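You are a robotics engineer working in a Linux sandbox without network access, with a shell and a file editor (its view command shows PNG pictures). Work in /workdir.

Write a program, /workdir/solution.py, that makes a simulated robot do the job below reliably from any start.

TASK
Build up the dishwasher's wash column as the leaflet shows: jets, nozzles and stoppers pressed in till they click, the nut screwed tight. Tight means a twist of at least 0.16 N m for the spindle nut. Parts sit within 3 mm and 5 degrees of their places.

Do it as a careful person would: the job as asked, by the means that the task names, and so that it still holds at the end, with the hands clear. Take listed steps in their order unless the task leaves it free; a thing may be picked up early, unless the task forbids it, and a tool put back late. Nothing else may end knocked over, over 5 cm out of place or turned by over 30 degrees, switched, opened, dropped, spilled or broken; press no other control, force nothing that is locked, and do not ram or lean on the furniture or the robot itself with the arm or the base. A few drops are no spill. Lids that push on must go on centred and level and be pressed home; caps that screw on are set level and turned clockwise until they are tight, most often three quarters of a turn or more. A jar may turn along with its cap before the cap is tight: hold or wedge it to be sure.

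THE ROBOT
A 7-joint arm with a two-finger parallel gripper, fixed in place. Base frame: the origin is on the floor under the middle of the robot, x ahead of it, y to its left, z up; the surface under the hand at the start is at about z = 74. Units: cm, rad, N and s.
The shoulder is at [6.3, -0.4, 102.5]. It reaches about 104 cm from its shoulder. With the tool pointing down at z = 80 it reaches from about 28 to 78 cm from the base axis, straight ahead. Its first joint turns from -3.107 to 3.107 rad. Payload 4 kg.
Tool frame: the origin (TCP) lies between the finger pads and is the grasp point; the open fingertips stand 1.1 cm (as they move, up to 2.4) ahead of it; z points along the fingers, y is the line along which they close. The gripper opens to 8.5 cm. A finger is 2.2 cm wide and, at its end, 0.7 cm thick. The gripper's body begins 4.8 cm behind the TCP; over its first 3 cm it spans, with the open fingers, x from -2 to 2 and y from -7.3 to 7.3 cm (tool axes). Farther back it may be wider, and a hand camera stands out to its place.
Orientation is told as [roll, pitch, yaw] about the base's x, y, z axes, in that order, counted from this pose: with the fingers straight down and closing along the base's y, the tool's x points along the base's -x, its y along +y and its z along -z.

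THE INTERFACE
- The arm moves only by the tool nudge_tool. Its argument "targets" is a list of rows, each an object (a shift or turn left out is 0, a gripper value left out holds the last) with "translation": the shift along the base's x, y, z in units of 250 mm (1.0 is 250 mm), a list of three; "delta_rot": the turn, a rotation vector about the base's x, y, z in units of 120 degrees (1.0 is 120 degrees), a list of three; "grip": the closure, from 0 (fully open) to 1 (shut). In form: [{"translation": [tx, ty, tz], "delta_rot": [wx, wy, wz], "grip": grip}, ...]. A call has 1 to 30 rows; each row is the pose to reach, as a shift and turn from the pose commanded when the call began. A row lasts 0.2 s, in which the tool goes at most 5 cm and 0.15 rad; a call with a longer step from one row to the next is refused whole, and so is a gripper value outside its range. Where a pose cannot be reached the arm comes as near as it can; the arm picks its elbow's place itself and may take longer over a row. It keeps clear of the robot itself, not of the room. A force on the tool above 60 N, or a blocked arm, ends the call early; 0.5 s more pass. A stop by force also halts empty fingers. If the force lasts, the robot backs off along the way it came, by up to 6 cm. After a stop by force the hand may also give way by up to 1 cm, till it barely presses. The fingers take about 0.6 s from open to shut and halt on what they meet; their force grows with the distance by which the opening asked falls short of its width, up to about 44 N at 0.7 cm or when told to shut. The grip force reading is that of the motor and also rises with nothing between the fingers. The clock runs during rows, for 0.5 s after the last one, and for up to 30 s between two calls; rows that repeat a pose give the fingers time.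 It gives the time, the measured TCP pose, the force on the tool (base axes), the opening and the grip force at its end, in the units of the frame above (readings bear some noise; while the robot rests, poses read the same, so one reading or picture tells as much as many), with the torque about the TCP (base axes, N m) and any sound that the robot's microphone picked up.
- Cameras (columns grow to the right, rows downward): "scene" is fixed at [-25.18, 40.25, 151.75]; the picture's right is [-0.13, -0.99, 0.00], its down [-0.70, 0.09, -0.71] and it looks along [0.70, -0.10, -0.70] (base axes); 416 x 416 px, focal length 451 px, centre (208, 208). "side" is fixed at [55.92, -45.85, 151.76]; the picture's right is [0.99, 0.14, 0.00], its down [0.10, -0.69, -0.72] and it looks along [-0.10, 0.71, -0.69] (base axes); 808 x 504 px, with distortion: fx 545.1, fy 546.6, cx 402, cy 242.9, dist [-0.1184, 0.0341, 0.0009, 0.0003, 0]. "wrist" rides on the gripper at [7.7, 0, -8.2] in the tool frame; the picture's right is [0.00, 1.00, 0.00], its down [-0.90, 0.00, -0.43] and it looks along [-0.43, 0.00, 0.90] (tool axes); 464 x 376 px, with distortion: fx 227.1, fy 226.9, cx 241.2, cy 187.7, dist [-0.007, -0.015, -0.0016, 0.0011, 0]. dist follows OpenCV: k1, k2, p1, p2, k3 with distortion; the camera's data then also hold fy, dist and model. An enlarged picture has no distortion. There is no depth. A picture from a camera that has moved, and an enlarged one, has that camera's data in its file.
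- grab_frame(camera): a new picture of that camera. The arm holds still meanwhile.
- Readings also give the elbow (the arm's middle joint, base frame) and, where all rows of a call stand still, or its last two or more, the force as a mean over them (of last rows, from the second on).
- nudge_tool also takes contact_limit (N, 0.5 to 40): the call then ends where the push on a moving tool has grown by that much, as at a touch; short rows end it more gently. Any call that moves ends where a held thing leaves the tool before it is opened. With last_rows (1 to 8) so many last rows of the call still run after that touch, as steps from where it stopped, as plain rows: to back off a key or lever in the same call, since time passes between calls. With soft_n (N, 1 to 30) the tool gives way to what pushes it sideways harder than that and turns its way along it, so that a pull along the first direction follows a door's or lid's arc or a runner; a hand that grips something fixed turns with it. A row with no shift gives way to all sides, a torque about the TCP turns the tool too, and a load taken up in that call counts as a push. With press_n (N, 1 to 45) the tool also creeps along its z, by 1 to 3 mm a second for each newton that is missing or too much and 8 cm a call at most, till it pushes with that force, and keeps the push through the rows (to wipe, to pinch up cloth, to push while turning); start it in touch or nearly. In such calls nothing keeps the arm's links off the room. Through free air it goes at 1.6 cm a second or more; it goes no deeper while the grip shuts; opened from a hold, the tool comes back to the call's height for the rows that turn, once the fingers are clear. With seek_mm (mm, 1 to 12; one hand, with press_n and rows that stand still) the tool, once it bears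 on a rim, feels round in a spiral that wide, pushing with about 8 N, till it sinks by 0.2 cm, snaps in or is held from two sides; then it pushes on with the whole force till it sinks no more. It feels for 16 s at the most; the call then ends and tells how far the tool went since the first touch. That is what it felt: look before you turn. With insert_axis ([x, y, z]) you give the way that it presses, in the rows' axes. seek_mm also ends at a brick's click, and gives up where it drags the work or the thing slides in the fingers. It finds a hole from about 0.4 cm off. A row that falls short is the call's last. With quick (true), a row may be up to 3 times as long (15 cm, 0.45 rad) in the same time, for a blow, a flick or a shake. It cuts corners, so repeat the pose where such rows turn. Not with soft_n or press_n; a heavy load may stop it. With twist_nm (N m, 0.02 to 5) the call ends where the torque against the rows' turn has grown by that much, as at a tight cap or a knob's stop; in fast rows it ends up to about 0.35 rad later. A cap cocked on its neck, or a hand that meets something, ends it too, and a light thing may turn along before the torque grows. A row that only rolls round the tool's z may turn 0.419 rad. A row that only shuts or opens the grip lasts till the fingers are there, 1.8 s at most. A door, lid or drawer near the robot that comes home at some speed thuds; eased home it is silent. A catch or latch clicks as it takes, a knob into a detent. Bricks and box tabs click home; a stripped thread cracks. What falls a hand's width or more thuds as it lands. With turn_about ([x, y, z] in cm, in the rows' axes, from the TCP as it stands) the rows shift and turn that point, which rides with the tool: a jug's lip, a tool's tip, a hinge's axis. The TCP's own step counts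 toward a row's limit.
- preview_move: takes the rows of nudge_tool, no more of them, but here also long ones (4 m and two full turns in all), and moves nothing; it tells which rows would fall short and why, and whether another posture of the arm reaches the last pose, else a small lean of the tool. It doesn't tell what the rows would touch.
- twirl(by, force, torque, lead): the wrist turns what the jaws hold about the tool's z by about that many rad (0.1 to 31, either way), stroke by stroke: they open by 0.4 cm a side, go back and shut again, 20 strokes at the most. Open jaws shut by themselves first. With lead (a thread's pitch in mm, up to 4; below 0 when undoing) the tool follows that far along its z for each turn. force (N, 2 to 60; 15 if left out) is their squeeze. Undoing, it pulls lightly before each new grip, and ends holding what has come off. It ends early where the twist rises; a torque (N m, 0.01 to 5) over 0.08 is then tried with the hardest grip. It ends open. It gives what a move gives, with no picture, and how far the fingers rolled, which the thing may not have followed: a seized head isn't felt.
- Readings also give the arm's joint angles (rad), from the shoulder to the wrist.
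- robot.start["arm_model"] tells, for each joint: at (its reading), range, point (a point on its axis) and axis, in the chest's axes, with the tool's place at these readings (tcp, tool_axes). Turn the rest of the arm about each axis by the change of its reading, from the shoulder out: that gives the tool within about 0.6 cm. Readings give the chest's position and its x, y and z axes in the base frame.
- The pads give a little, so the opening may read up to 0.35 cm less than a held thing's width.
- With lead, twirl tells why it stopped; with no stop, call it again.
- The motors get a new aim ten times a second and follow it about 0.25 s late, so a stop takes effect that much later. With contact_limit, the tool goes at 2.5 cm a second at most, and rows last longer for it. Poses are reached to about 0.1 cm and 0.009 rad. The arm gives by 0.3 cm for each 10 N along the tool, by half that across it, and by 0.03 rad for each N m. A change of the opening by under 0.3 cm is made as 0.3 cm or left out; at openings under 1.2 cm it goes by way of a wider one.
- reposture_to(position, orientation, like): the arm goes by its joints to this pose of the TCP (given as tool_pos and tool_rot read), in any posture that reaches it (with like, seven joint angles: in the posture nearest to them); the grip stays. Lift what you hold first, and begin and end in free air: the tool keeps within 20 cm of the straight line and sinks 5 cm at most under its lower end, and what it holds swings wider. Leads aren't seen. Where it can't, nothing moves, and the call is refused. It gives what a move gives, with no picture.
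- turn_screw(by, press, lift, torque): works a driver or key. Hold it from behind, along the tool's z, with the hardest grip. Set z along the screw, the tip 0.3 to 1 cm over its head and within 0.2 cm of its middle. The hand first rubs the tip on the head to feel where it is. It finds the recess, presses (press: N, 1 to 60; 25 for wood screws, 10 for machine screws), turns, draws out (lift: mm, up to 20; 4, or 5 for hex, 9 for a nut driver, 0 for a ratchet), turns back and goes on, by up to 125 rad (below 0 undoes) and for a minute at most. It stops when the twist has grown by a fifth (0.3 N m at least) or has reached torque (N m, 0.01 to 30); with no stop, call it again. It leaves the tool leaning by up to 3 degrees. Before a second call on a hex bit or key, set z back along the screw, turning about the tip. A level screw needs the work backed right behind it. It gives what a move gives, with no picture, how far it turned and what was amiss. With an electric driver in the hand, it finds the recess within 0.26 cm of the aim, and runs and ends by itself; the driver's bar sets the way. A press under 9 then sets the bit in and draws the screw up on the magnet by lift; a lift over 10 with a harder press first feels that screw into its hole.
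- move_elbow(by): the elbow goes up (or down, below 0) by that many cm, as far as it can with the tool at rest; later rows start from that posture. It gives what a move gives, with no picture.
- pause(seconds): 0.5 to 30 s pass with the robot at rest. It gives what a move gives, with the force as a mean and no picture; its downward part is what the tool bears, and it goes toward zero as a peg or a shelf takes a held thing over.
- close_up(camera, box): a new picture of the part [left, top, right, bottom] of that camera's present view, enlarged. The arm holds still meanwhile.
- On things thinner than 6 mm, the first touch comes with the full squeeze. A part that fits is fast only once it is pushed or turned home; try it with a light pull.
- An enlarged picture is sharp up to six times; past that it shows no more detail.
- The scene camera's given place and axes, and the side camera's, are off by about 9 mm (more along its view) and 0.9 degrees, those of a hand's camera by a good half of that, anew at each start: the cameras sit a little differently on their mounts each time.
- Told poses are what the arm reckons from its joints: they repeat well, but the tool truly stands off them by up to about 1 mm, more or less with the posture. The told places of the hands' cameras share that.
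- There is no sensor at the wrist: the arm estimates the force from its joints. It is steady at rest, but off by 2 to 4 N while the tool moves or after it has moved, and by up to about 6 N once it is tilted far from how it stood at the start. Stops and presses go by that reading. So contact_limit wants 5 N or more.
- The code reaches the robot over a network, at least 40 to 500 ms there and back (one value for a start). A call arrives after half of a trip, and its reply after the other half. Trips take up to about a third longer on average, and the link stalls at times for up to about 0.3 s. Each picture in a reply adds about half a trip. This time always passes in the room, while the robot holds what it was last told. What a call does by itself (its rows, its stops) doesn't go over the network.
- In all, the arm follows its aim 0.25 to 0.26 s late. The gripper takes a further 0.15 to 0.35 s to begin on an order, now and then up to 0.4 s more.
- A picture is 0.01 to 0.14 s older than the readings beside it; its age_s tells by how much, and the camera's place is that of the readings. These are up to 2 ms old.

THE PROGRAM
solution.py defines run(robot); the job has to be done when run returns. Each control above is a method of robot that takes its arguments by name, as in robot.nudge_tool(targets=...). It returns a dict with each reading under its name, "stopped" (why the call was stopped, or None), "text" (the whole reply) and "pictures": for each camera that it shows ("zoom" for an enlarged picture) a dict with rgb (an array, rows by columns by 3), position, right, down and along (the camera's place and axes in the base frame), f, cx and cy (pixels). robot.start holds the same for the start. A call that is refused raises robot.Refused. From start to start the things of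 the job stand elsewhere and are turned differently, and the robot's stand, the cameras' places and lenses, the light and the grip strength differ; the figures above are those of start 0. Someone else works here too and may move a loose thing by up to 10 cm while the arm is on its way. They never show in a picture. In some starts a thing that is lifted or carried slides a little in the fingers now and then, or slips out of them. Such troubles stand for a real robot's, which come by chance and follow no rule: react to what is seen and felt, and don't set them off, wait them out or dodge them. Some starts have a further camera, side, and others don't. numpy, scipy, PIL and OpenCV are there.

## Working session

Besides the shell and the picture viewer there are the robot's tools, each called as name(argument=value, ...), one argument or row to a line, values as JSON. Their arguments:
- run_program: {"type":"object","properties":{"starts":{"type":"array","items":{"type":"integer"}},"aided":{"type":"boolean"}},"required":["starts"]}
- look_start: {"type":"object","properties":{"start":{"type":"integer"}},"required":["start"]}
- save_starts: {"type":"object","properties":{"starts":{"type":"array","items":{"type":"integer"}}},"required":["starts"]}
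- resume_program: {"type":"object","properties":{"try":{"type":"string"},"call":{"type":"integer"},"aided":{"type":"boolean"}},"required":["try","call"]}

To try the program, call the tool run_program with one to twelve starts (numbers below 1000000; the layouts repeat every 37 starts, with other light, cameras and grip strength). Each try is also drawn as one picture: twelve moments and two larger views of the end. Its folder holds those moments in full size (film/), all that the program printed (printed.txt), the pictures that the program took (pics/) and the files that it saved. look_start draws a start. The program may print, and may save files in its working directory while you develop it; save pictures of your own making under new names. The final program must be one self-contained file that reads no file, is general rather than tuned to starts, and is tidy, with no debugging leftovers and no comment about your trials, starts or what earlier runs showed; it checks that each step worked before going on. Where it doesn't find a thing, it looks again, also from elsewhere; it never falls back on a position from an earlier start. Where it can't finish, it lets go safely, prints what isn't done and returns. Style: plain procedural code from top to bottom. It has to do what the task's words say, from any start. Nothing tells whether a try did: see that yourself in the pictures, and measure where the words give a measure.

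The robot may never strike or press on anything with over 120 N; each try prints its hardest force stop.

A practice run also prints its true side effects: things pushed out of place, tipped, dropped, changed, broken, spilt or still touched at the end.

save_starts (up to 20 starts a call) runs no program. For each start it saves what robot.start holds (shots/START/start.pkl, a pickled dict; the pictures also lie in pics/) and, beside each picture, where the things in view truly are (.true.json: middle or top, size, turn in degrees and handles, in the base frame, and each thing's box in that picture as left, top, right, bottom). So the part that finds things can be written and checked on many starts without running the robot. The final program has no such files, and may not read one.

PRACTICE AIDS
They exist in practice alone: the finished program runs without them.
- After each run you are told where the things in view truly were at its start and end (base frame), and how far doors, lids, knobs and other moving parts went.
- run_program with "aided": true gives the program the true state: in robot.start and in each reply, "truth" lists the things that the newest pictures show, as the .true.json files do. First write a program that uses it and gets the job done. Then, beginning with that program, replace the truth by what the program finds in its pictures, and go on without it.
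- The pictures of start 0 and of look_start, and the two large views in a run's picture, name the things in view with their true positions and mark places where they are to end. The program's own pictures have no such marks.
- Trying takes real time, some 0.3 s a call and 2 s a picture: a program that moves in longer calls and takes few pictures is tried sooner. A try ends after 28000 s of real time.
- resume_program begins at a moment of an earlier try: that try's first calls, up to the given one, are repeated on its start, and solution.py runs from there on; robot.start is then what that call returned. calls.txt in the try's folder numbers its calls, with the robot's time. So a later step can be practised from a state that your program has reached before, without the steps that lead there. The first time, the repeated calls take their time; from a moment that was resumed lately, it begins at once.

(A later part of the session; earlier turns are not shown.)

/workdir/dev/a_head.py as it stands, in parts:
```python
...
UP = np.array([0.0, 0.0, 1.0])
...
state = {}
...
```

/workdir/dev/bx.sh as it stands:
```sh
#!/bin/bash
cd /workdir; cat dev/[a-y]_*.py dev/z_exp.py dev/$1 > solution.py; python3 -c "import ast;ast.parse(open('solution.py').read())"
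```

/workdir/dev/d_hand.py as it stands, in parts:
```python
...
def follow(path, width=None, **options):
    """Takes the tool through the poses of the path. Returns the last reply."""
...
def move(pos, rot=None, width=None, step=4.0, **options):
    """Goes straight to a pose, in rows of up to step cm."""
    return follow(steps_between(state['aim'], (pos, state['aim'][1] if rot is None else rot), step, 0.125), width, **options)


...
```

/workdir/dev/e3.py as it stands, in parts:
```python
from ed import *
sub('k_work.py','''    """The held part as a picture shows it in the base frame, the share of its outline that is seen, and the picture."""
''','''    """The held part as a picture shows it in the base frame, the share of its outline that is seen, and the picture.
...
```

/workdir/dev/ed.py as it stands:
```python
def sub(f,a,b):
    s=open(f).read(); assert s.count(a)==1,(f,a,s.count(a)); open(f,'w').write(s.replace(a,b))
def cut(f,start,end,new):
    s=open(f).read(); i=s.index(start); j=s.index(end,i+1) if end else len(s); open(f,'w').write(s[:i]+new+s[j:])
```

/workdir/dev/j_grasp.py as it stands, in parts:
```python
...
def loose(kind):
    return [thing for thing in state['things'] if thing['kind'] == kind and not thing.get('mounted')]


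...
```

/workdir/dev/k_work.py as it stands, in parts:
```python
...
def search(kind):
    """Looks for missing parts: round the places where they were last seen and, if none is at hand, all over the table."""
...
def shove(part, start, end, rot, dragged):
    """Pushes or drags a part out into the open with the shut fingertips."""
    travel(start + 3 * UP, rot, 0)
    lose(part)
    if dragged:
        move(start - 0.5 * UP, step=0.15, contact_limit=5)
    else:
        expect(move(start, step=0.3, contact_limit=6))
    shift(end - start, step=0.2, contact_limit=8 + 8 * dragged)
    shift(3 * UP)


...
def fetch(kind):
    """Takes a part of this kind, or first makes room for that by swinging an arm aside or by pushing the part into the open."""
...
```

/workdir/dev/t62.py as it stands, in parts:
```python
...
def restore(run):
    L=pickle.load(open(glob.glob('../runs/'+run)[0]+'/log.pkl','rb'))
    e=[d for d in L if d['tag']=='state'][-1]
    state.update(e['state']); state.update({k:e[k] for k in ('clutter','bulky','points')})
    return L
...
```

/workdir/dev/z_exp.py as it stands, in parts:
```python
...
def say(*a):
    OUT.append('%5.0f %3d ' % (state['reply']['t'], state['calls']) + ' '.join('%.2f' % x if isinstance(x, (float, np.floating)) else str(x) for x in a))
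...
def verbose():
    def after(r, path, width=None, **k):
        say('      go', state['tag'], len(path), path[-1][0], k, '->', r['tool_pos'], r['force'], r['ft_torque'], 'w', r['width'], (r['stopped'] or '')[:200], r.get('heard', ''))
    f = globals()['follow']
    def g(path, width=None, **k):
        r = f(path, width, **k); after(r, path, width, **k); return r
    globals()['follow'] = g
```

```bash
cd /workdir/dev; cat j_grasp.py; cat z_exp.py
```

```text
# ---------------------------------------------------------------- planning

def mounted(kind):
    return [thing for thing in state['things'] if thing['kind'] == kind and thing.get('mounted')]


def loose(kind):
    return [thing for thing in state['things'] if thing['kind'] == kind and not thing.get('mounted')]


def on_spindle(kind):
    return kind in (*TWO_SIDED, *ARM)


def proper_yaw(kind):
    return bearing(state['column']['rot'][:, 0]) + (np.pi / 2 if kind == 'rinse arm' else 0)


def seats(kind):
    """The free places for a part of this kind, each told as the part would be once it is mounted there."""
    base = mounted(PLUGS[kind][0])[0] if kind in PLUGS else state['column']
    if kind in PLUGS:
        spots = [(side * x, 0, 0) for x in PLUGS[kind][1] for side in (-1, 1)]
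    elif on_spindle(kind):
        stack = sum(len(mounted(other)) * thickness for other, thickness in THICKNESS.items())
        spots = [(0, 0, BOSS_HEIGHT + stack + (ARM[kind]['depth'] if kind in ARM else 0))]
    else:
        spots = [(*BUNG_WELL, 0)] if kind == 'bung' else [(*well, -WELL_DEPTH) for well in CUP_WELLS]
    places = [dict(kind=kind, pos=base['pos'] + base['rot'] @ spot, rot=turned(proper_yaw(kind) * UP), mounted=base, spot=np.array(spot, float)) for spot in spots]
    return [place for place in places if all(np.linalg.norm(place['pos'] - other['pos']) > 1 for other in mounted(kind))]


def riders(arm):
    return [thing for thing in state['things'] if thing.get('mounted') is arm]


def turn_arm_model(arm, yaw):
    """Notes that a mounted arm, with what is pressed into it, stands at this yaw."""
    arm['rot'] = turned(yaw * UP)
    for plug in riders(arm):
        plug['pos'] = arm['pos'] + arm['rot'] @ plug['spot']


def contacts(part, for_seat):
    """Ways for the pads to meet a part: the hand's heading, the width between them, and the points at which they touch."""
    kind, axis = part['kind'], part['rot'][:, 2]
    radius, low, high = HOLD[kind][:3]
    line = part['pos'] + np.outer(np.linspace(low, high, 7)[1:-1], axis)
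    if kind in ARM:
        return [(bearing(side * part['rot'][:, 0]), 2 * radius, line + x * part['rot'][:, 0]) for side in (-1, 1) for x in (0, -3.5, 3.5, -7, 7)]
    if abs(axis[2]) > 0.98:
        return [(heading, 2 * radius, line) for heading in np.arange(24) * np.pi / 12]
    ways, corners = [(bearing(side * axis), 2 * radius, line) for side in (-1, 1)], np.vstack(solids_of(part))
    for heading in [] if for_seat else bearing(axis) + np.arange(48) * np.pi / 24:
        across = corners @ flat(heading + np.pi / 2)
        ends = np.array([corners[across < across.min() + 0.03].mean(0), corners[across > across.max() - 0.03].mean(0)])
        if abs(np.sin(heading - bearing(axis))) > 0.1 and np.ptp(across) > 0.88 * np.linalg.norm(ends[1] - ends[0]):
            ways.append((heading, np.ptp(across), ends))
    return ways


def in_hand(part, pos, rot, width):
    """The part in the frame of a hand at this pose. The pads set it straight if it lies nearly square to them."""
    held = dict(kind=part['kind'], pos=(part['pos'] - pos) @ rot, rot=rot.T @ part['rot'], width=width)
    if abs(held['rot'][1, 2]) < 0.21:
        centre, axis, across = centre_of(held) * [1, 0, 1], unit(held['rot'][:, 2] * [1, 0, 1]), np.array([0.0, 1.0, 0.0])
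        held['rot'] = np.stack([np.cross(across, axis), across, axis], 1)
        held['pos'] = held['pos'] + centre - centre_of(held)
    return held


def upright_lean(held):
    """The hand's lean at which the held part stands upright."""
    return np.arctan2(held['rot'][0, 2], -held['rot'][2, 2])


def finger_points(width, opening, lean):
    return np.vstack([underside(width, lean)[0], underside(opening, lean)[0]])


def effort(pos, rot):
    return max(strain(pos, rot), strain(pos + 6 * UP, rot))


def grips(part, for_seat):
    """Ways to take a part, best first. With for_seat, the pads leave free the end that goes into its seat."""
    kind, things, grid = part['kind'], others(part), window(centre_of(part), 12 if part['kind'] in ARM else 8, 0.05)
    fine, coarse = height_map(grid, things), room_map(things, 0.8)
    maps = [(gap, cv2.dilate(fine, disc(grid, margin)), cost) for gap, margin, cost in ((0.7, 0.35, 0), (0.4, 0.2, 0.15), (0.22, 0.1, 0.4))]
    slides, lifts, found = np.arange(-12, 13) * 0.1, np.arange(40) * 0.1, []
    for heading, width, line in contacts(part, for_seat):
        tip = tip_reach(width)
        for lean in np.radians([-30, -20, -15, -10, -5, 0, 10, 20, 30, 45, 60] if len(line) > 2 else [-15, 0, 20, 40]):
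            rot = attitude(heading, lean)
            start = line.mean(0) - tip * rot[:, 2]
            held, load = in_hand(part, start, rot, width), effort(start, rot)
            if load >= 1 or for_seat and not can_stand(held):
                continue
            doubt = sum(np.linalg.norm(turn_between(rot, tried)) < 0.3 for tried in part.get('tried', []))
            body = 0.5 - headroom(state['room'], coarse, underside(width + 1.4, lean)[1] @ rot.T + start)
            corners = lattice([-PAD_HALF_WIDTH, PAD_HALF_WIDTH], [0], [tip - 3.75, tip]) @ rot.T
            for gap, heights, cost in maps:
                starts = start + np.outer(slides, flat(heading))
                floor = -headroom(grid, heights, finger_points(width, width + 2 * gap, lean) @ rot.T + starts[:, None])
                poses = starts[:, None] + (np.maximum(floor + 0.05, body)[:, None] + lifts)[..., None] * UP
                x, _, z = np.moveaxis((line - poses[:, :, None]) @ rot, -1, 0)
                depth = np.clip(np.minimum(tip - z, PAD_HALF_WIDTH - np.abs(x)), -0.1, 0.7)
                depth = depth.mean(-1) if len(line) > 2 else 0.5 * depth.min(-1) + 0.2 * depth.max(-1)
                costs = np.interp(depth, [0.07, 0.08, 0.15, 0.35, 0.7], [99, 3, 1.6, 0.5, 0]) + 0.15 * np.abs(x.mean(-1)) + 0.03 * np.abs(tip - 1.1 - z.mean(-1))
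                if for_seat:
                    spare = ((poses[:, :, None] + corners - part['pos']) @ part['rot'][:, 2]).min(-1) - HOLD[kind][3]
                    costs += np.interp(spare, [-0.41, -0.4, -0.01, 0, 0.15], [99, 1.1, 0.8, 0.25, 0]) + 99 * (kind == 'nut') * (np.abs(x.mean(-1)) > 0.05)
                best = np.unravel_index(costs.argmin(), costs.shape)
                if costs[best] < 9:
                    found.append(dict(part=part, pos=poses[best], rot=rot, opening=width + 2 * gap, held=in_hand(part, poses[best], rot, width),
                                      floor=starts[best[0], 2] + floor[best[0]],
                                      cost=costs[best] + cost + 0.8 * doubt + 0.6 * load ** 2 + 0.5 * abs(lean) + 0.1 * apart(line.mean(0), centre_of(part))))
    return sorted(found, key=lambda grip: grip['cost'])


def can_stand(held):
    """Whether the hand can lean so that the held part stands upright; for the nut it must not lean at all."""
    lean = upright_lean(held)
    return abs(held['rot'][1, 2]) < 0.1 and (abs(lean) < 0.06 if held['kind'] == 'nut' else -0.75 < lean < 1.55)


def seat_maps(kind):
    """The free seats for a kind, each with the height maps that the fingers and the rest of the hand have to clear there."""
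    things = [thing for thing in state['things'] if not (on_spindle(kind) and thing['kind'] == 'spindle')]
    coarse, found = room_map(things, 0.6), []
    for seat in seats(kind):
        grid = window(seat['pos'], 12 if kind in ARM else 8, 0.1)
        found.append((seat, grid, cv2.dilate(height_map(grid, things), disc(grid, 0.2)), coarse))
    return found


def sag(seat):
    """How far a seat sinks under a push, since the arms rock on the spindle."""
    return ARM[PLUGS[seat['kind']][0]]['rock'] * abs(seat['spot'][0]) if seat['kind'] in PLUGS else 0.0


def seating(held, maps):
    """The best way to put the held part on a free seat, or None. It tells the hand's attitude, and how far short of the seat it has to stop."""
    kind, lean, found = held['kind'], upright_lean(held), []
    fingers, body = finger_points(held['width'], held['width'] + 0.8, lean), underside(held['width'] + 0.8, lean)[1]
    for seat, grid, fine, coarse in maps if can_stand(held) else []:
        for heading in proper_yaw(kind) + np.arange(0, 2 * np.pi, np.pi if kind in ARM else np.pi / 18):
            rot = attitude(heading, lean)
            pos = seat['pos'] - rot @ held['pos']
            load = max(effort(pos, rot), strain(pos + (10 if on_spindle(kind) else 3) * UP, rot))
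            if load >= 1:
                continue
            room = headroom(state['room'], coarse, body @ rot.T + pos) - sag(seat) - 0.2
            short = max(0, -room, -headroom(grid, fine, fingers @ rot.T + pos))
            if on_spindle(kind) and abs(held['pos'][0]) < 3:
                short = max(short, state['column']['pos'][2] + SPINDLE_HEIGHT - pos[2] - 4.4 * np.cos(lean))
            if short <= HOLD[kind][4] and not (kind in PLUGS and room < 0):
                turn = abs(wrap(heading - azimuth(pos)))
                found.append(dict(seat=seat, rot=rot, short=short, cost=0.8 * load ** 2 + 0.1 * short + 0.15 * max(0, 2 - room) + 0.05 * turn))
    return min(found, key=lambda way: way['cost'], default=None)


def pressing(part, width=0):
    """The hand's place, told from a mounted part's, and its attitude for pressing on the part with the fingertips."""
    heights, top, found = room_map(state['things'], 0.6), max(z for _, z in PROFILE[part['kind']]) * UP, []
    for lean in (0, -0.2, 0.2, 0.4, 0.6):
        for heading in np.arange(18) * np.pi / 9:
            rot = attitude(heading, lean)
            offset = top - rot @ [-np.sign(lean), 0, tip_reach(width)]
            room = headroom(state['room'], heights, underside(width, lean)[1] @ rot.T + part['pos'] + offset) - sag(part)
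            load = effort(part['pos'] + offset, rot)
            found.append((load ** 2 + 2 * abs(lean) + 9 * (load >= 1 or room < 0.2), offset, rot))
    return min(found, key=lambda way: way[0])[1:]


def shoving(part):
    """How to get a part out of a tight corner with the shut fingertips, or None if that gains no room.

    Returns the hand's first and last place, its attitude, and whether it has to drag the part by its top, as it cannot get behind it.
    """
    centre, corners, found = centre_of(part), np.vstack(solids_of(part)), []
    grid, coarse, (fingers, body) = window(centre, 10, 0.05), room_map(others(part), 0.8), underside(0, 0)
    fine, top = cv2.dilate(height_map(grid, others(part)), disc(grid, 0.15)), corners[:, 2].max() + tip_reach(0)
    clear = cv2.distanceTransform(np.uint8(fine < corners[:, 2].min() + 0.25), cv2.DIST_L2, 5) * grid['cell']
    for angle in np.arange(24) * np.pi / 12:
        way, steps = flat(angle), np.arange(-0.5, 3.1, 0.25)
        room = value_at(grid, clear, centre + np.outer(steps[2:], way))
        if (room < np.minimum(np.maximum.accumulate(room), 1.6) - 0.1).any() or room[-1] < room[0] + 0.4:
            continue
        for rot in (attitude(angle + quarter * np.pi / 2) for quarter in range(4)):
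            for dragged in (False, True) if part['kind'] in TWO_SIDED and part['rot'][2, 2] > 0.95 else (False,):
                track = centre + np.outer(steps + (0.3 if dragged else ((corners - centre) @ way).min() - PAD_HALF_WIDTH), way)
                track[:, 2] += max(0.1 - headroom(grid, fine, fingers @ rot.T + track[:, None]).min(),
                                   0.5 - headroom(state['room'], coarse, body @ rot.T + track[:, None]).min())
                bite, load = top - track[0, 2], max(effort(track[0], rot), effort(track[-1], rot))
                if bite > (0 if dragged else 0.3) and load < 1:
                    track[:, 2] += bite * dragged
                    merit = 2 * room.clip(0, 3).mean() + 2 * min(bite, 1) - load - 3 * dragged + 0.3 * way @ unit(state['column']['pos'] - centre)
                    found.append((merit, track[0], track[-1], rot, dragged))
    return max(found, key=lambda way: way[0])[1:] if found and part['kind'] not in ARM else None


def parking_places():
    """Clear places on the trays' floors, the handiest first."""
    room, level = state['room'], state['table'] + TRAY_FLOOR
    clear = cv2.distanceTransform(np.uint8(np.abs(room_map(state['things'], 0) - level) < 0.1), cv2.DIST_L2, 5) * room['cell']
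    y, x = np.indices(room['size']) * room['cell'] + (room['corner'] - SHOULDER[:2])[::-1, None, None]
    score = np.where(clear > 2, np.minimum(clear, 4.2) + 10 - np.maximum(np.abs(np.hypot(x, y) - 52), 8) / 6 + 0.01 * clear, 0).astype(np.float32)
    return [place for place, _ in peaks(score, room, level, 0, 3)][:4]


def parking(held, places, heights):
    """The best way to lay the held part down so that it can be taken better: upright, or else a plug on its side."""
    kind, found = held['kind'], []
    corners = np.vstack(solids_of(held))
    for lean in np.r_[np.radians([-25, -10, 0, 15, 30, 45, 60]), np.clip(upright_lean(held), -0.45, 1.05)]:
        fingers, body = finger_points(held['width'], held['width'] + 1.0, lean), underside(held['width'] + 1.0, lean)[1]
        for place in places:
            for heading in azimuth(place) + np.arange(-5, 6) * 0.5:
                rot = attitude(heading, lean)
                pos = place - rot @ centre_of(held)
                pos[2] = place[2] - (corners @ rot[2]).min()
                drop = max(0, place[2] - pos[2] - (fingers @ rot[2]).min(), 0.5 - headroom(state['room'], heights, body @ rot.T + pos))
                axis, load = rot @ held['rot'][:, 2], effort(pos, rot)
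                tilt = np.arccos(np.clip(abs(axis[2]) if kind in TWO_SIDED else axis[2], -1, 1))
                lying = abs(tilt - np.pi / 2) + (tilt > TIPS_BACK) + 0.3 * max(0, abs(wrap(bearing(axis) - azimuth(place))) - 0.8)
                miss = min(4 * tilt + 0.1, lying) if kind in COLOURED else min(tilt, lying + 1)
                if load < 1 and drop < 0.8:
                    found.append(dict(pos=pos + drop * UP, rot=rot, cost=2 * miss + drop + 0.6 * load ** 2 + 0.3 * abs(lean)
                                      + 0.01 * apart(place, state['pos']) + 0.02 * max(0, apart(place, SHOULDER) - 58)))
    return min(found, key=lambda way: way['cost'], default=None)


def swing_path(arm, yaw):
    """The hand's poses for turning a mounted arm to this yaw by one of its ends, or None if it cannot be done."""
    now, kind, found = bearing(arm['rot'][:, 0]), arm['kind'], []
    heights, width = room_map(others(arm, *riders(arm)), 0.8), ARM[kind]['width']
    hand = np.vstack(underside(width + 1.6, 0))
    angles = np.linspace(now, now + wrap(yaw - now) + np.copysign(FINGER_PLAY, wrap(yaw - now)), int(abs(wrap(yaw - now)) / 0.06) + 2)
    if any(headroom(state['room'], state['clutter'], arm['pos'] + np.outer([-17, -13, 13, 17], flat(angle))) < 2.5 for angle in angles):
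        return None
    for end in (0, np.pi):
        for facing in (0, np.pi):
            path = [(arm['pos'] + (ARM[kind]['length'] / 2 - 4) * flat(angle + end) + (tip_reach(width) - 0.8 * ARM[kind]['depth']) * UP,
                     attitude(angle + end + facing)) for angle in angles]
            load = max(effort(*pose) for pose in path)
            if load < 1 and all(headroom(state['room'], heights, hand @ rot.T + pos) > 0.3 for pos, rot in path):
                found.append((load, path))
    return min(found, key=lambda way: way[0], default=(0, None))[1]


def best_grip(parts, for_seat, dearest):
    """The best grip on one of these parts, either to mount it or to lay it down elsewhere; None if there is none."""
    options = sorted((grip for part in parts for grip in grips(part, for_seat) if grip['cost'] < dearest), key=lambda grip: grip['cost'])
    best, least = None, np.inf
    if options:
        maps, places, heights = seat_maps(parts[0]['kind']), parking_places(), room_map(state['things'], 0.8)
        leans = [round(lean_of(grip['rot']), 2) for grip in options]
        varied = [grip for index, grip in enumerate(options) if index < 20 or leans[:index].count(leans[index]) < 5]
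        for grip in options[:60] if for_seat else varied:
            way = grip['cost'] < least - 0.3 and (seating(grip['held'], maps) if for_seat else parking(grip['held'], places, heights))
            if way and grip['cost'] + way['cost'] < least:
                best, least = dict(grip, way=way, for_seat=for_seat), grip['cost'] + way['cost']
    return best


def plan(kind):
    """How to go on with a kind of part: a grip, and the arm that has to be swung first, if any, with its new yaw.

    A sure grip that leads to the seat comes first, then laying a part down where it is better to take, then any grip.
    """
    arms = [arm for name in ARM for arm in mounted(name)][::-1]
    awkward = [part for part in loose(kind) if not part.get('parked') and kind not in ARM]
    for parts, for_seat, dearest in ((loose(kind), True, 1.45), (awkward, False, 2.0), (loose(kind), True, 9), (loose(kind), False, 9)):
        grip = best_grip(parts, for_seat, dearest)
        if grip:
            return grip, None, None
        for turn in np.radians([30, -30, 60, -60, 90, -90]) if parts else []:
            for arm in arms:
                now = bearing(arm['rot'][:, 0])
                if swing_path(arm, now + turn):
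                    turn_arm_model(arm, now + turn)
                    grip = best_grip(parts, for_seat, dearest)
                    turn_arm_model(arm, now)
                    if grip:
                        return grip, arm, now + turn
    return None, None, None


# ---- experiment scaffolding
import pickle, traceback, time
LOG, OUT = [], []
np.set_printoptions(precision=2, suppress=True, linewidth=250)
def say(*a):
    OUT.append('%5.0f %3d ' % (state['reply']['t'], state['calls']) + ' '.join('%.2f' % x if isinstance(x, (float, np.floating)) else str(x) for x in a))
def brief(tag, r=None):
    r = r or state['reply']
    say(tag, 'p', r['tool_pos'], 'F', r['force'], 'w', r['width'], r['grip_force'], 'stop', (r['stopped'] or '')[:50], r.get('heard', ''))
def keep(tag, v):
    d = {k: x for k, x in v.items() if k not in ('smooth', 'rgb') and not isinstance(k, tuple)}
    d.update(tag=tag, p=state['pos'], R=state['rot'], width=state['width'], jpg=cv2.imencode('.jpg', v['rgb'], [1, 95])[1], held=state['held'], n=len(LOG))
    LOG.append(d)
    return v
def snapshot():
    return pickle.loads(pickle.dumps({k: v for k, v in state.items() if not isinstance(k, tuple) and k not in ('robot', 'reply', 'clutter', 'bulky', 'points')}))
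def fixed_shot(tag, point, span, cam='scene'):
    aim = state['aim']
    if cam not in state: state[cam] = act('grab_frame', camera=cam)['pictures'][cam]
    c = state[cam]
    q = np.array(point, float) - c['position']
    z = q @ c['along']
    u = np.array([c['cx'] + c['f'] * (q @ c['right']) / z, c['cy'] + c['f'] * (q @ c['down']) / z])
    size = np.array(c['rgb'].shape[1::-1], float)
    half = size / 2 * max(span * c['f'] / z / size[0], 1 / 6)
    u = np.clip(u, half, size - half)
    r = act('close_up', camera=cam, box=np.r_[u - half, u + half].tolist())
    state['aim'] = aim
    return keep(tag, r['pictures']['zoom'])
def wrap_call(name, before=None, after=None):
    f = globals()[name]
    def g(*a, **k):
        old = state['tag0'] = state.get('tag'); state['tag'] = name if name not in ('act', 'picture_of', 'fit', 'travel', 'look_at', 'picture_of_held') else old
        try:
            if before: before(*a, **k)
            r = f(*a, **k)
            if after: after(r, *a, **k)
            return r
        except Setback as e:
            if not hasattr(e, 'told'): e.told = 1; say('!! SETBACK in', name, str(e)[:150], state['pos'], 'w', state['width'], state['reply']['joint angles'], '#%d' % len(LOG))
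            raise
        finally:
            state['tag'] = old
    globals()[name] = g
deg = lambda a: '%.0f' % np.degrees(a)
def _act(r, name, **k):
    state['calls'] += 1
    if state['calls'] > state.get('limit', 9999): state['limit'] = 99999; raise KeyError('too many calls')
    j3 = r.get('joint angles', [0] * 7)[2]
    if name == 'reposture_to' or 'joint angles' in r and (r['joint angles'][5] < 0.3 or abs(r['joint angles'][1]) > 1.85 or abs(j3) > 1.6): say('      joints', name, state.get('tag'), r['joint angles'], r['tool_pos'], 'lean', deg(lean_of(state['rot'])), 'from %.2f' % state.get('j3', 0))
    state['j3'] = j3
    if name == 'twirl': brief('  twirl', r); say('     ', r['text'][r['text'].rfind(']]') + 2:][:40].replace('\n', ' | '))
    elif 'seek_mm' in k: say('   seek', r['text'][r['text'].rfind(']]') + 2:][:200].replace('\n', ' | '), r['tool_pos'])
    elif name == 'nudge_tool' and (r['stopped'] or r.get('heard')) and state['tag'] not in ('touch_down', 'park'): brief('   .%s %s' % (state['tag'], k.get('contact_limit', '')), r)
def _fit(r, views, kind, pos, rot, *a, **k):
    if state['tag'] == 'sight_held': LOG[-1].setdefault('fits', []).append((kind, r[0], r[1])); state['shares'] = state.get('shares', [])[-2:] + [round(float(r[2]), 2)]
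    elif state['tag'] in ('refit_loose', 'sits'):
        say('    fit', state['tag'], kind, 'share', float(r[2]), 'd', r[0] - pos, 'turn', np.degrees(turn_between(rot, r[1])).round(0), '#%d' % (len(LOG) - 1))
        LOG[-1].setdefault('fits', []).append((kind, r[0], r[1]))
    elif 'jpg' in LOG[-1]: LOG[-1]['last'] = (kind, r[0], r[1])
def _arm(r, arm, view, yaws):
    say('    arm', arm['kind'], 'share', float(r[2]), 'd', r[0] - arm['pos'], 'dyaw %.2f' % np.degrees(wrap(bearing(r[1][:, 0]) - bearing(arm['rot'][:, 0]))), 'off %.2f' % np.degrees(wrap(2 * (bearing(r[1][:, 0]) - proper_yaw(arm['kind']))) / 2), '#%d' % (len(LOG) - 1))
    LOG[-1]['fits'] = [(arm['kind'], r[0], r[1])]
def _plan(r, kind):
    g, arm, yaw = r
    if g: say('  plan', kind, 'seat' if g['for_seat'] else 'PARK', centre_of(g['part']), 'tilt', deg(np.arccos(g['part']['rot'][2, 2])), 'lean', deg(lean_of(g['rot'])), deg(lean_of(g['way']['rot'])), 'head', deg(wrap(heading_of(g['rot']) - azimuth(g['pos']))), 'w', g['held']['width'], g['opening'], 'cost', g['cost'], g['way']['cost'], 'short', g['way'].get('short', ''), 'SWING %s' % deg(wrap(yaw - bearing(arm['rot'][:, 0]))) if arm else '')
def _mount(kind):
    state['limit'] = min(state['calls'] + 260, 1500); say('MOUNT', kind); LOG.append(dict(tag='state', kind=kind, call=state['calls'], state=snapshot()))
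def _ident(t, views, kind, centre, reach):
    say('  identify', kind, centre, 'share', float(t[1]), t[0] and centre_of(t[0]), t[0] and t[0]['rot'][:, 2], '#%d' % (len(LOG) - 1))
    LOG[-1]['ask'] = (kind, centre)
    if t[0]: LOG[-1]['fits'] = [(kind, t[0]['pos'], t[0]['rot'])]
def instrument():
    wrap_call('act', after=_act)
    wrap_call('picture_of', after=lambda v, *a: keep(state['tag'], v))
    wrap_call('fit', after=_fit); wrap_call('refit_arm', after=_arm); wrap_call('plan', after=_plan); wrap_call('mount', before=_mount); wrap_call('identify', after=_ident)
    wrap_call('touch_down', after=lambda r, *a: say('   rise', float(r)))
    wrap_call('take', after=lambda r, g: say('   taken w', state['width'], 'held', state['held']['pos'], 'lean', deg(upright_lean(state['held'])), state.get('shares'), '#%d' % (len(LOG) - 1)))
    wrap_call('sight_held', after=lambda r: say('    held d', centre_of(in_fingers(r[0])) - centre_of(state['as seen'] or state['held']), 'y %.2f' % ((r[0]['pos'] - state['pos']) @ state['rot'][:, 1]), deg(upright_lean(in_fingers(r[0])) - upright_lean(state['as seen'] or state['held'])), state['shares'][-2:], '#%d' % (len(LOG) - 1)))
    wrap_call('bear_on', after=lambda r, s, o: say('    bear', float(r), state['pos'], state['reply']['force']))
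    for n in ('feel_in', 'slide_in'): wrap_call(n, before=lambda w: say('  seat', w['seat']['spot'], 'lean', deg(lean_of(w['rot'])), 'head', deg(wrap(heading_of(w['rot']) - azimuth(w['seat']['pos']))), 'short', float(w['short'])),
              after=lambda r, w: say('   fed', 'NO' if r is None else 'h %.2f sag %.2f' % (state['pos'][2] - r[2], sag(w['seat'])), state['heard']))
    wrap_call('press', before=lambda: state.update(p0=state['pos']), after=lambda r: say('   press', r, state['pos'] - state['p0'], state['reply']['force']))
    wrap_call('way_to', after=lambda r, *a: max(strain(*q) for q in r) > 1.05 and say('      PATH strain', float(max(strain(*q) for q in r)), state['tag0']))
    wrap_call('pressing', after=lambda r, p, *a: say('   pressing', p['spot'], 'lean', deg(lean_of(r[1])), 'head', deg(wrap(heading_of(r[1]) - bearing(p['mounted']['rot'] @ p['spot']))), 'load', float(effort(p['pos'] + r[0], r[1]))))
    wrap_call('trim_clutter', before=lambda p: say('  > TRIM'))
    wrap_call('sits', after=lambda r, *a: say('   sits', r))
    wrap_call('push_into_well', after=lambda r, s: say('   pushed', r, state['pos'] - s['pos']))
    wrap_call('tighten', after=lambda r, *a: say('   tight', r))
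    wrap_call('calibrate', after=lambda r, c, v: say('cal', r, state['camera error'], c['pos'], state['lens']['pos'] - CAMERA, state['offset']))
    for n in ('shove', 'search', 'swing', 'park', 'press_with_fingertips', 'align_arms', 'regain'): wrap_call(n, before=lambda *a, n=n: say('  >', n))
    for n in ('refit_loose', 'sight_hole', 'sight_arms', 'survey', 'stereo_views', 'examine', 'travel', 'put_on_seat'): wrap_call(n)
def begin(robot):
    state['calls'] = 0
    prepare(robot)
def run(robot):
    try:
        begin(robot); instrument()
        experiment(robot)
        say('DONE')
    except Exception as e:
        say('ENDED', repr(e) if isinstance(e, (Unfinished, Setback)) else traceback.format_exc()); print(OUT[-1][-400:])
    try: fixed_shot('end', state['column']['pos'] + 5 * UP, 40)
    except Exception: pass
    LOG.append(dict(tag='state', kind='end', state=snapshot(), clutter=state['clutter'], bulky=state.get('bulky'), points=np.float32(state.get('points', 0))))
    for d in LOG:
        if d['tag'] in ('stereo_views',): d.pop('jpg', None)
    pickle.dump(LOG, open('log.pkl', 'wb'))
    open('out.txt', 'w').write('\n'.join(OUT) + '\n')
def restore(robot, folder, call):
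    L = pickle.load(open('/workdir/runs/%s/log.pkl' % folder, 'rb'))
    S = [d for d in L if d['tag'] == 'state']
    state.update([d for d in S if d.get('call') == call][0]['state']); state.update({k: S[-1][k] for k in ('clutter', 'bulky', 'points')})
    LOG.append(dict(tag='none'))
    aim = state['aim']; act('pause', seconds=0.5); state['aim'] = aim
def verbose():
    def after(r, path, width=None, **k):
        say('      go', state['tag'], len(path), path[-1][0], k, '->', r['tool_pos'], r['force'], r['ft_torque'], 'w', r['width'], (r['stopped'] or '')[:200], r.get('heard', ''))
    f = globals()['follow']
    def g(path, width=None, **k):
        r = f(path, width, **k); after(r, path, width, **k); return r
    globals()['follow'] = g
```

```bash
cd /workdir/runs; ls | tail -20; cat 042_start21/out.txt | head -80 | cut -c1-220; echo ------; cat 043_start20/out.txt | cut -c1-220 | head -60
```

```text
039_start157
039_start158
039_start159
039_start160
039_start161
039_start163
041_start20
041_start21
041_start22
041_start23
041_start24
041_start25
041_start26
041_start27
041_start28
041_start29
041_start30
041_start31
042_start21
043_start20
 1228 845 MOUNT ring
 1228 845   > search
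 1228 845   > shove
 1254 848    .shove 5 p [27.52, 40.28, 77.58] F [-1.1, 1.1, -0.2] w 0.00 25.30 stop stopped in row 24: the force on the tool changed b 
 1259 850   > search
 1263 856   identify ring [27.63 40.62 74.71] share 0.91 [27.68 40.53 74.8 ] [-0. -0.  1.] #4
 1263 856   > shove
 1289 858    .shove 5 p [27.53, 40.33, 77.56] F [-0.7, -0.4, 0.2] w 0.00 24.80 stop stopped in row 24: the force on the tool changed b 
 1294 860   > search
 1298 866   identify ring [27.63 40.62 74.71] share 0.90 [27.68 40.54 74.82] [-0.  0.  1.] #7
 1298 866   plan ring seat [27.68 40.54 74.81] tilt 0 lean 0 -0 head -2 w 3.20 3.64 cost 3.26 0.00 short 0 
 1314 869     fit refit_loose ring share 0.98 d [-0.   -0.04 -0.01] turn [-0.  0. -0.] #8
 1320 873    rise 0.03
 1322 876     held d [ 0.02  0.   -0.02] y 0.01 -0 [0.98, 0.98] #9
 1323 877    taken w 3.08 held [-0.97  0.    2.32] lean -0 [0.8, 0.98, 0.98] #9
 1323 877   seat [0. 0. 9.] lean -0 head 2 short 0.00
 1328 881     held d [0. 0. 0.] y 0.01 0 [0.95, 0.95] #10
 1333 884    .feel_in 7 p [51.97, 40.44, 88.32] F [-0.5, 0.4, 1.3] w 3.08 34.70 stop stopped in row 4: the force on the tool changed by 
 1333 884    fed h -0.01 sag 0.00 
 1336 888     fit sits ring share 0.88 d [-0.03  0.    0.  ] turn [-0.  0. -0.] #11
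 1336 888     fit sits ring share 0.88 d [-0.03  0.    0.  ] turn [-0.  0. -0.] #11
 1336 888    sits True
 1336 888 MOUNT nut
 1336 888   > search
 1336 888   plan nut seat [63.91 27.52 75.21] tilt 2 lean 0 0 head 125 w 3.20 4.60 cost 0.54 0.00 short 0 
 1341 891     fit refit_loose nut share 0.59 d [-0.08  0.06 -0.  ] turn [0. 0. 0.] #13
 1347 896     held d [-0.12  0.    0.2 ] y -0.00 0 [0.74, 0.73] #14
 1348 897    taken w 3.16 held [0.02 0.   2.57] lean 1 [0.95, 0.74, 0.73] #14
 1348 897   seat [0.  0.  9.8] lean 1 head 2 short 0.00
 1352 900     held d [-0.04  0.    0.04] y -0.01 0 [0.73, 0.74] #15
 1356 902    .feel_in 7 p [51.17, 39.73, 90.86] F [-0.8, 0.4, 1.4] w 3.16 34.60 stop stopped in row 7: the force on the tool changed by 
 1363 903    seek  | stopped in row 2: it sank and bears again, or is held from two sides; the commanded pose is now the measured one [51.33, 39.82, 90.56]
 1363 903    fed h 1.18 sag 0.00 
 1386 904   twirl p [51.26, 39.75, 90.4] F [-0.9, -1.2, 1.1] w 4.76 0.20 stop  
 1386 904        | fingers rolled: 6.283 | strokes: 3
 1420 906   twirl p [51.31, 39.7, 90.19] F [-0.2, 0.6, -0.8] w 4.76 0.10 stop  
 1420 906        | fingers rolled: 6.283 | strokes: 3
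 1453 908   twirl p [51.3, 39.78, 90.06] F [-0.7, -1.3, 1.2] w 4.76 0.10 stop  
 1453 908        | fingers rolled: 6.283 | strokes: 3
 1491 913   twirl p [51.26, 39.76, 89.94] F [0.4, 1.1, 1.1] w 4.76 0.00 stop  
 1491 913        | fingers rolled: 6.283 | strokes: 3
 1526 916   twirl p [51.21, 39.72, 89.75] F [-1.6, 1.2, -1.2] w 4.76 0.00 stop  
 1526 916        | fingers rolled: 6.283 | strokes: 3
 1560 918   twirl p [51.27, 39.78, 89.56] F [-0.5, -0.7, 0.6] w 4.76 0.10 stop  
 1560 918        | fingers rolled: 6.283 | strokes: 3
 1587 920   twirl p [51.3, 39.84, 89.56] F [-0.1, 0.2, -1.5] w 4.68 0.10 stop the twist at the wrist rose to the torque asked fo 
 1587 920        | fingers rolled: 0.716 | strokes: 2 | stoppe
 1600 922   twirl p [51.26, 39.77, 89.67] F [-0.2, 0.8, 0.2] w 4.56 0.10 stop the twist at the wrist rose to the torque asked fo 
 1600 922        | fingers rolled: 0.035 | strokes: 2 | stoppe
 1602 925     fit sits nut share 0.54 d [0.09 0.06 0.12] turn [ 1. -1. -0.] #16
 1602 925     fit sits nut share 0.54 d [0.08 0.06 0.12] turn [ 1. -1. -0.] #16
 1602 925    sits True
 1602 925    tight True
 1602 925   > align_arms
 1604 927     arm rinse arm share 0.96 d [ 0.01 -0.01 -0.  ] dyaw 0.67 off -88.35 #17
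 1604 927     arm wash arm share 0.83 d [-0.07  0.03 -0.  ] dyaw -0.38 off 26.23 #17
 1604 927   > swing
 1606 929     arm rinse arm share 0.96 d [ 0.02 -0.02 -0.  ] dyaw -0.01 off -88.36 #18
 1606 929     arm wash arm share 0.83 d [-0.07  0.02 -0.  ] dyaw 0.00 off 26.23 #18
 1624 938     arm rinse arm share 0.98 d [ 0.03  0.04 -0.  ] dyaw 0.58 off 13.43 #19
 1624 938     arm wash arm share 0.73 d [ 0.02 -0.01 -0.  ] dyaw -0.24 off 25.99 #19
 1626 940     arm rinse arm share 0.99 d [ 0.03  0.04 -0.  ] dyaw 0.01 off 13.44 #20
 1626 940     arm wash arm share 0.74 d [ 0.02 -0.01 -0.  ] dyaw 0.01 off 26.00 #20
 1626 940   > swing
 1628 942     arm rinse arm share 0.96 d [ 0.03  0.05 -0.  ] dyaw 0.01 off 13.44 #21
 1628 942     arm wash arm share 0.72 d [ 0.02 -0.01 -0.  ] dyaw -0.00 off 26.00 #21
 1644 951     arm rinse arm share 0.96 d [ 0.06  0.04 -0.  ] dyaw -25.47 off -12.03 #22
 1644 951     arm wash arm share 0.97 d [-0.02  0.02 -0.  ] dyaw 0.26 off -0.21 #22
 1646 953     arm rinse arm share 0.95 d [ 0.05  0.03 -0.  ] dyaw 0.00 off -12.02 #23
 1646 953     arm wash arm share 0.94 d [-0.03  0.03 -0.  ] dyaw 0.01 off -0.20 #23
 1646 953   > swing
 1648 955     arm rinse arm share 0.95 d [ 0.05  0.03 -0.  ] dyaw -0.00 off -12.03 #24
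 1648 955     arm wash arm share 0.81 d [-0.02  0.02 -0.  ] dyaw -0.03 off -0.23 #24
 1663 964     arm rinse arm share 1.00 d [ 0.01 -0.01 -0.  ] dyaw -0.36 off 0.15 #25
 1663 964     arm wash arm share 0.97 d [-0.02  0.02 -0.  ] dyaw 0.26 off 0.03 #25
 1665 966     arm rinse arm share 0.99 d [-0.02 -0.02 -0.  ] dyaw 0.00 off 0.16 #26
 1665 966     arm wash arm share 0.96 d [-0.04  0.04 -0.  ] dyaw 0.01 off 0.04 #26
 1665 966 DONE
------
  306 200 MOUNT cup
  306 200   > search
  308 201 !! SETBACK in travel the arm fell short [74.55 19.17 90.57] w 8.52 [0.276, 1.29, 0.042, 0.042, -0.037, 1.805, -1.717] #2
  308 201   > regain
  314 204       joints reposture_to regain [0.274, 0.456, 0.014, 1.028, -0.01, 1.655, -1.566] [54.15, 13.4, 112.07] lean -0 from 0.06
  314 204   > search
  341 235   identify cup [65.38 20.87 75.98] share 0.80 [64.96 20.03 76.44] [-0.4   0.92 -0.01] #21
  341 235   plan cup seat [64.96 20.03 76.54] tilt 90 lean -30 60 head 92 w 4.30 5.70 cost 0.75 0.60 short 0.20 
  350 238     fit refit_loose cup share 0.67 d [-0.    0.01 -0.04] turn [0. 0. 1.] #22
  357 244     held d [ 0.08  0.   -0.05] y -0.02 0 [0.62, 0.61] #23
  358 245    taken w 4.23 held [-2.94  0.    3.06] lean 60 [0.61, 0.62, 0.61] #23
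  358 245   seat [-6.2  1.2 -2.2] lean 60 head -107 short 0.17
  368 251     held d [ 0.  0. -0.] y -0.02 0 [0.63, 0.63] #24
  374 255    fed h 0.21 sag 0.00 
  377 259     fit sits cup share 0.47 d [-0.05 -0.04  0.03] turn [ 0.  1. -0.] #25
  377 259     fit sits cup share 0.87 d [0.09 0.07 0.06] turn [-1.  1.  0.] #25
  377 259     fit sits cup share 0.32 d [-0.06 -0.11 -0.3 ] turn [-1.  2. -0.] #25
  377 259     fit sits cup share 0.56 d [-0.09  0.15 -0.26] turn [-0.  2.  0.] #25
  377 259    sits True
  377 259 DONE
```

```bash
cd /workdir/dev; python3 - <<'E'
from ed import sub
sub('k_work.py', """        move(start - 0.5 * UP, step=0.15, contact_limit=5)
""", """        move(start - 0.5 * UP, step=0.15, contact_limit=5)
        pos, rot = state['aim']
        follow([(pos - 0.2 * UP, rot)] * 2)
        state['aim'] = pos - 0.2 * UP, rot
""")
E
cat > p19.py <<'E'
def experiment(robot):
    restore(state['robot'], '041_start21', 844)
    verbose()
    fetch('ring')
    search('ring')
    say(loose('ring')[0]['pos'])
    fetch('ring')
E
./bx.sh p19.py; cat g_room.py; grep -n "MOUNT\|SETBACK" ../runs/041_start20/out.txt | head; sed -n 1,5p ../runs/041_start20/calls.txt; sed -n 195,203p ../runs/041_start20/calls.txt | cut -c1-200
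```

```text
# ---------------------------------------------------------------- the room and the way through it

def window(centre, half, cell):
    """A square grid on the table."""
    return dict(corner=np.array(centre[:2], float) - half, cell=cell, size=(int(2 * half / cell),) * 2)


def cells_of(grid, points):
    return (np.asarray(points)[..., :2] - grid['corner']) / grid['cell']


def value_at(grid, values, points):
    x, y = np.moveaxis(np.clip(cells_of(grid, points) + 0.5, 0, grid['size'][0] - 1).astype(int), -1, 0)
    return values[y, x]


def disc(grid, radius):
    return cv2.getStructuringElement(cv2.MORPH_ELLIPSE, (2 * round(radius / grid['cell']) + 1,) * 2)


def lattice(xs, ys, zs):
    return np.stack(np.meshgrid(xs, ys, zs), -1).reshape(-1, 3)


def slab(x, y, length, width, low, high):
    return lattice([x - length / 2, x + length / 2], [y - width / 2, y + width / 2], [low, high])


def frustum(first, second):
    return np.vstack([circle(0, 0, z, r, 24)[:, :3] for r, z in (first, second)])


def solids(kind):
    """A thing as convex solids, each given by its corners in the thing's own frame."""
    if kind == 'column':
        return [slab(0, 0, *BLOCK[:2], -BLOCK[2], 0), frustum((1.7, 0), (1.7, BOSS_HEIGHT))]
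    if kind == 'spindle':
        return [frustum((0.6, 0), (0.6, SPINDLE_HEIGHT))]
    if kind in TRAY:
        tray, (length, width) = TRAY[kind], TRAY_SIZE
        return ([slab(0, 0, length, width, 0, 0), slab(tray['rack'][0], 0, tray['rack'][1], 2.4, 0, 1.0)]
                + [piece for side in (-1, 1) for piece in (slab(side * (length - RIM) / 2, 0, RIM, width, 0, 0.6),
                                                           slab(0, side * (width - RIM) / 2, length, RIM, 0, 0.6),
                                                           slab(side * 11, tray['rests'], 0.8, 4.4, 0, 0.8))])
    if kind in ARM:
        arm = ARM[kind]
        return ([slab(share * arm['length'], 0, arm['length'] / 16, arm['width'], -arm['depth'], 0) for share in np.arange(-7.5, 8) / 16]
                + [frustum((arm['hub'][0], 0), arm['hub'])])
    return [frustum(*pair) for pair in zip(PROFILE[kind], PROFILE[kind][1:])]


def solids_of(thing):
    if ('solids', thing['kind']) not in state:
        state['solids', thing['kind']] = solids(thing['kind'])
    return [corners @ thing['rot'].T + thing['pos'] for corners in state['solids', thing['kind']]]


def tops_of(grid, things):
    """The height of the table and of these things over a grid."""
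    heights = np.full(grid['size'], state['table'], np.float32)
    for corners in sorted((corners for thing in things for corners in solids_of(thing)), key=lambda corners: corners[:, 2].max()):
        cv2.fillConvexPoly(heights, cv2.convexHull(np.int32(cells_of(grid, corners) * 16)), corners[:, 2].max(), shift=4)
    return heights


def height_map(grid, things):
    """The height of the table, of these things and of the clutter on it, over a grid."""
    room = state['room']
    onto = np.c_[np.eye(2) * grid['cell'] / room['cell'], cells_of(room, grid['corner'])]
    return np.maximum(tops_of(grid, things), cv2.warpAffine(state['clutter'], onto, grid['size'], flags=cv2.INTER_NEAREST | cv2.WARP_INVERSE_MAP))


def others(*left_out):
    return [thing for thing in state['things'] if not any(thing is other for other in left_out)]


def room_map(things, margin):
    return cv2.dilate(height_map(state['room'], things), disc(state['room'], margin))


def headroom(grid, heights, points):
    """How far a set of points may sink before it touches the height map."""
    return (points[..., 2] - value_at(grid, heights, points)).min(-1)


def underside(width, lean):
    """Points on the faces of the hand that look down at this lean: those of the fingers, and those of the rest."""
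    key = ('underside', round(width, 1), lean > 0)
    if key not in state:
        faces = []
        for index, box in enumerate(hand_boxes(key[1])):
            x, y, z = (np.linspace(low, high, int((high - low) / (0.25 if index < 4 else 1.0)) + 2) for low, high in box.T)
            faces.append(np.vstack([lattice(x, y, z[-1]), lattice(x[0 if lean > 0 else -1], y, z)]))
        state[key] = np.vstack(faces[:4]), np.vstack(faces[4:])
    return state[key]


def swings(start, end):
    """Ways round the robot's base from one pose to another, with the hand leaning early, evenly, late or not in between."""
    first, last = (np.array([apart(pos, SHOULDER), azimuth(pos), pos[2], wrap(heading_of(rot) - azimuth(pos)), lean_of(rot)])
                   for pos, rot in (start, end))
    roll = state['reply']['joint angles'][6]
    first[3] = roll + wrap(first[3] - roll)
    turned_first, turned_last = np.r_[first[:4], last[4]], np.r_[last[:4], first[4]]
    upright = [np.r_[min(key[0], 62), key[1:4], 0] for key in (first, last)]
    for keys in ([first, last], [first, turned_last, last], [first, turned_first, last], [first, *upright, last]):
        path = [start]
        for a, b in zip(keys, keys[1:]):
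            run = b - a
            count = int(max(np.linalg.norm(run[:3] * [1, max(a[0], b[0]), 1]) / 3, np.hypot(run[1] + run[3], run[4]) / 0.13)) + 1
            for key in a + np.outer(np.arange(1, count + 1) / count, run):
                path.append((polar(*key[:3]), attitude(key[1] + key[3], key[4])))
        yield path


def arched(path, heights, width):
    """The path, raised so that the hand and what it holds pass over the height map."""
    load = np.vstack(solids_of(state['held'])) if state['held'] else np.zeros((0, 3))
    z = np.array([pos[2] + max(0, 1.5 - headroom(state['room'], heights, np.vstack([*underside(width, lean_of(rot)), load]) @ rot.T + pos))
                  for pos, rot in path])
    for _ in range(len(z) ** 2):
        z[1:-1] = np.maximum(z[1:-1], (z[:-2] + z[2:]) / 2)
    return [(np.r_[pos[:2], height], rot) for (pos, rot), height in zip(path, z)]


def way_to(pos, rot, width):
    """The easiest path to a pose over all that stands in the way. It passes things closely only where the arm's reach demands it."""
    least, best = np.inf, None
    for margin in (2.0, 0.8):
        heights = np.maximum(room_map(state['things'], margin), state['table'] + 4)
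        for path in swings(state['aim'], (pos, rot)):
            path = arched(path, heights, width)
            worst = max(strain(*pose) for pose in path)
            if worst < max(0.8, strain(pos, rot), strain(*state['aim'])) + 0.1:
                return path
            if worst < least:
                least, best = worst, path
        if least < 2:
            break
    return best


def expect(reply):
    if reply['stopped']:
        raise Setback(reply['stopped'])


def travel(pos, rot, width=None):
    """Goes to a pose: straight up as far as is needed, over all that stands in the way, and straight down."""
    path = way_to(pos, rot, max(state['width'], width or 0))
    if path[0][0][2] > state['aim'][0][2] + 0.3:
        expect(move(path[0][0]))
    steps = []
    for (a, _), (b, to_rot) in zip(path, path[1:]):
        count = int(np.linalg.norm(b - a) / 4.5) + 1
        steps += [(a + (b - a) * (index + 1) / count, to_rot) for index in range(count)]
    expect(follow(steps, width))
    if np.linalg.norm(path[-1][0] - state['pos']) > 1.0 or np.linalg.norm(turn_between(rot, state['rot'])) > 0.1:
        state['fell short'] = True
        raise Setback('the arm fell short')
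    if abs(state['reply']['joint angles'][2]) > 0.45:
        act('move_elbow', by=10)
    if np.linalg.norm(pos - state['pos']) > 0.2:
        expect(move(pos, rot, step=2, contact_limit=12))
22:  200 154 MOUNT bung
37:  233 178 MOUNT cup
51:  261 199 MOUNT cup
1 0.1 s grab_frame
2 0.2 s grab_frame
3 0.9 s nudge_tool
4 5.2 s reposture_to
5 5.9 s nudge_tool
195 257.8 s nudge_tool
196 258.5 s nudge_tool
197 259.7 s nudge_tool
198 260.6 s nudge_tool
199 260.7 s close_up
200 272.1 s nudge_tool
201 273.2 s nudge_tool
202 273.2 s close_up
203 274.0 s nudge_tool
```

resume_program(
  try="041_start21",
  call=844,
)

```text
start 21: the program ran to its end; ended at 1294 s after 26 calls; force stops 0; side effects: slip ring0 is still touched; picture: runs/044_start21/film.png
truly, at the start (base frame, cm): wash column middle [51.3, 39.8, 81.1], turned 44.0 degrees; filter cup middle [42.3, 58.5, 76.1], turned -92.0 degrees; filter cup middle [69.6, 35.0, 76.1], turned -22.0 degrees; drain bung middle [76.4, 29.7, 76.2], turned -45.0 degrees; slip ring middle [27.7, 40.5, 74.8], turned 99.0 degrees; slip ring middle [55.2, 13.7, 74.8], turned -175.0 degrees; spacer bush middle [38.5, 43.9, 74.8], turned -96.0 degrees; wash arm middle [27.9, 61.9, 76.5], turned 45.0 degrees; rinse arm middle [76.8, 19.5, 76.0], turned 39.0 degrees; wash jet middle [19.6, 48.2, 75.2], turned 27.0 degrees; wash jet middle [27.5, 47.7, 75.2], turned -97.0 degrees; wash jet middle [34.1, 52.9, 75.2], turned -103.0 degrees; wash jet middle [25.2, 70.1, 74.8], turned 171.0 degrees; arm stopper middle [34.0, 64.2, 75.6], turned -103.0 degrees; arm stopper middle [18.5, 67.6, 75.0], turned 44.0 degrees; rinse nozzle middle [75.3, 6.4, 74.7], turned 148.0 degrees
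truly, at the end (base frame, cm): wash column middle [51.3, 39.8, 81.1], turned 44.0 degrees; filter cup middle [46.0, 36.3, 76.5], turned 147.0 degrees; filter cup middle [54.8, 45.0, 76.5], turned -177.0 degrees; drain bung middle [54.5, 36.4, 76.6], turned 49.0 degrees; slip ring middle [27.6, 40.4, 77.8], turned 98.0 degrees; slip ring middle [51.3, 39.7, 79.4], turned -143.0 degrees; spacer bush middle [51.3, 39.8, 83.2], turned 157.0 degrees; wash arm middle [51.2, 39.8, 81.1], turned 70.0 degrees; rinse arm middle [51.3, 39.8, 85.0], turned 45.0 degrees; wash jet middle [54.6, 49.2, 81.7], turned 145.0 degrees; wash jet middle [49.5, 34.9, 81.7], turned -17.0 degrees; wash jet middle [53.0, 44.7, 81.7], turned -163.0 degrees; wash jet middle [47.9, 30.4, 81.7], turned 173.0 degrees; arm stopper middle [46.4, 26.2, 81.7], turned -132.0 degrees; arm stopper middle [56.1, 53.5, 81.7], turned 52.0 degrees; rinse nozzle middle [46.7, 35.1, 85.5], turned -55.0 degrees
```

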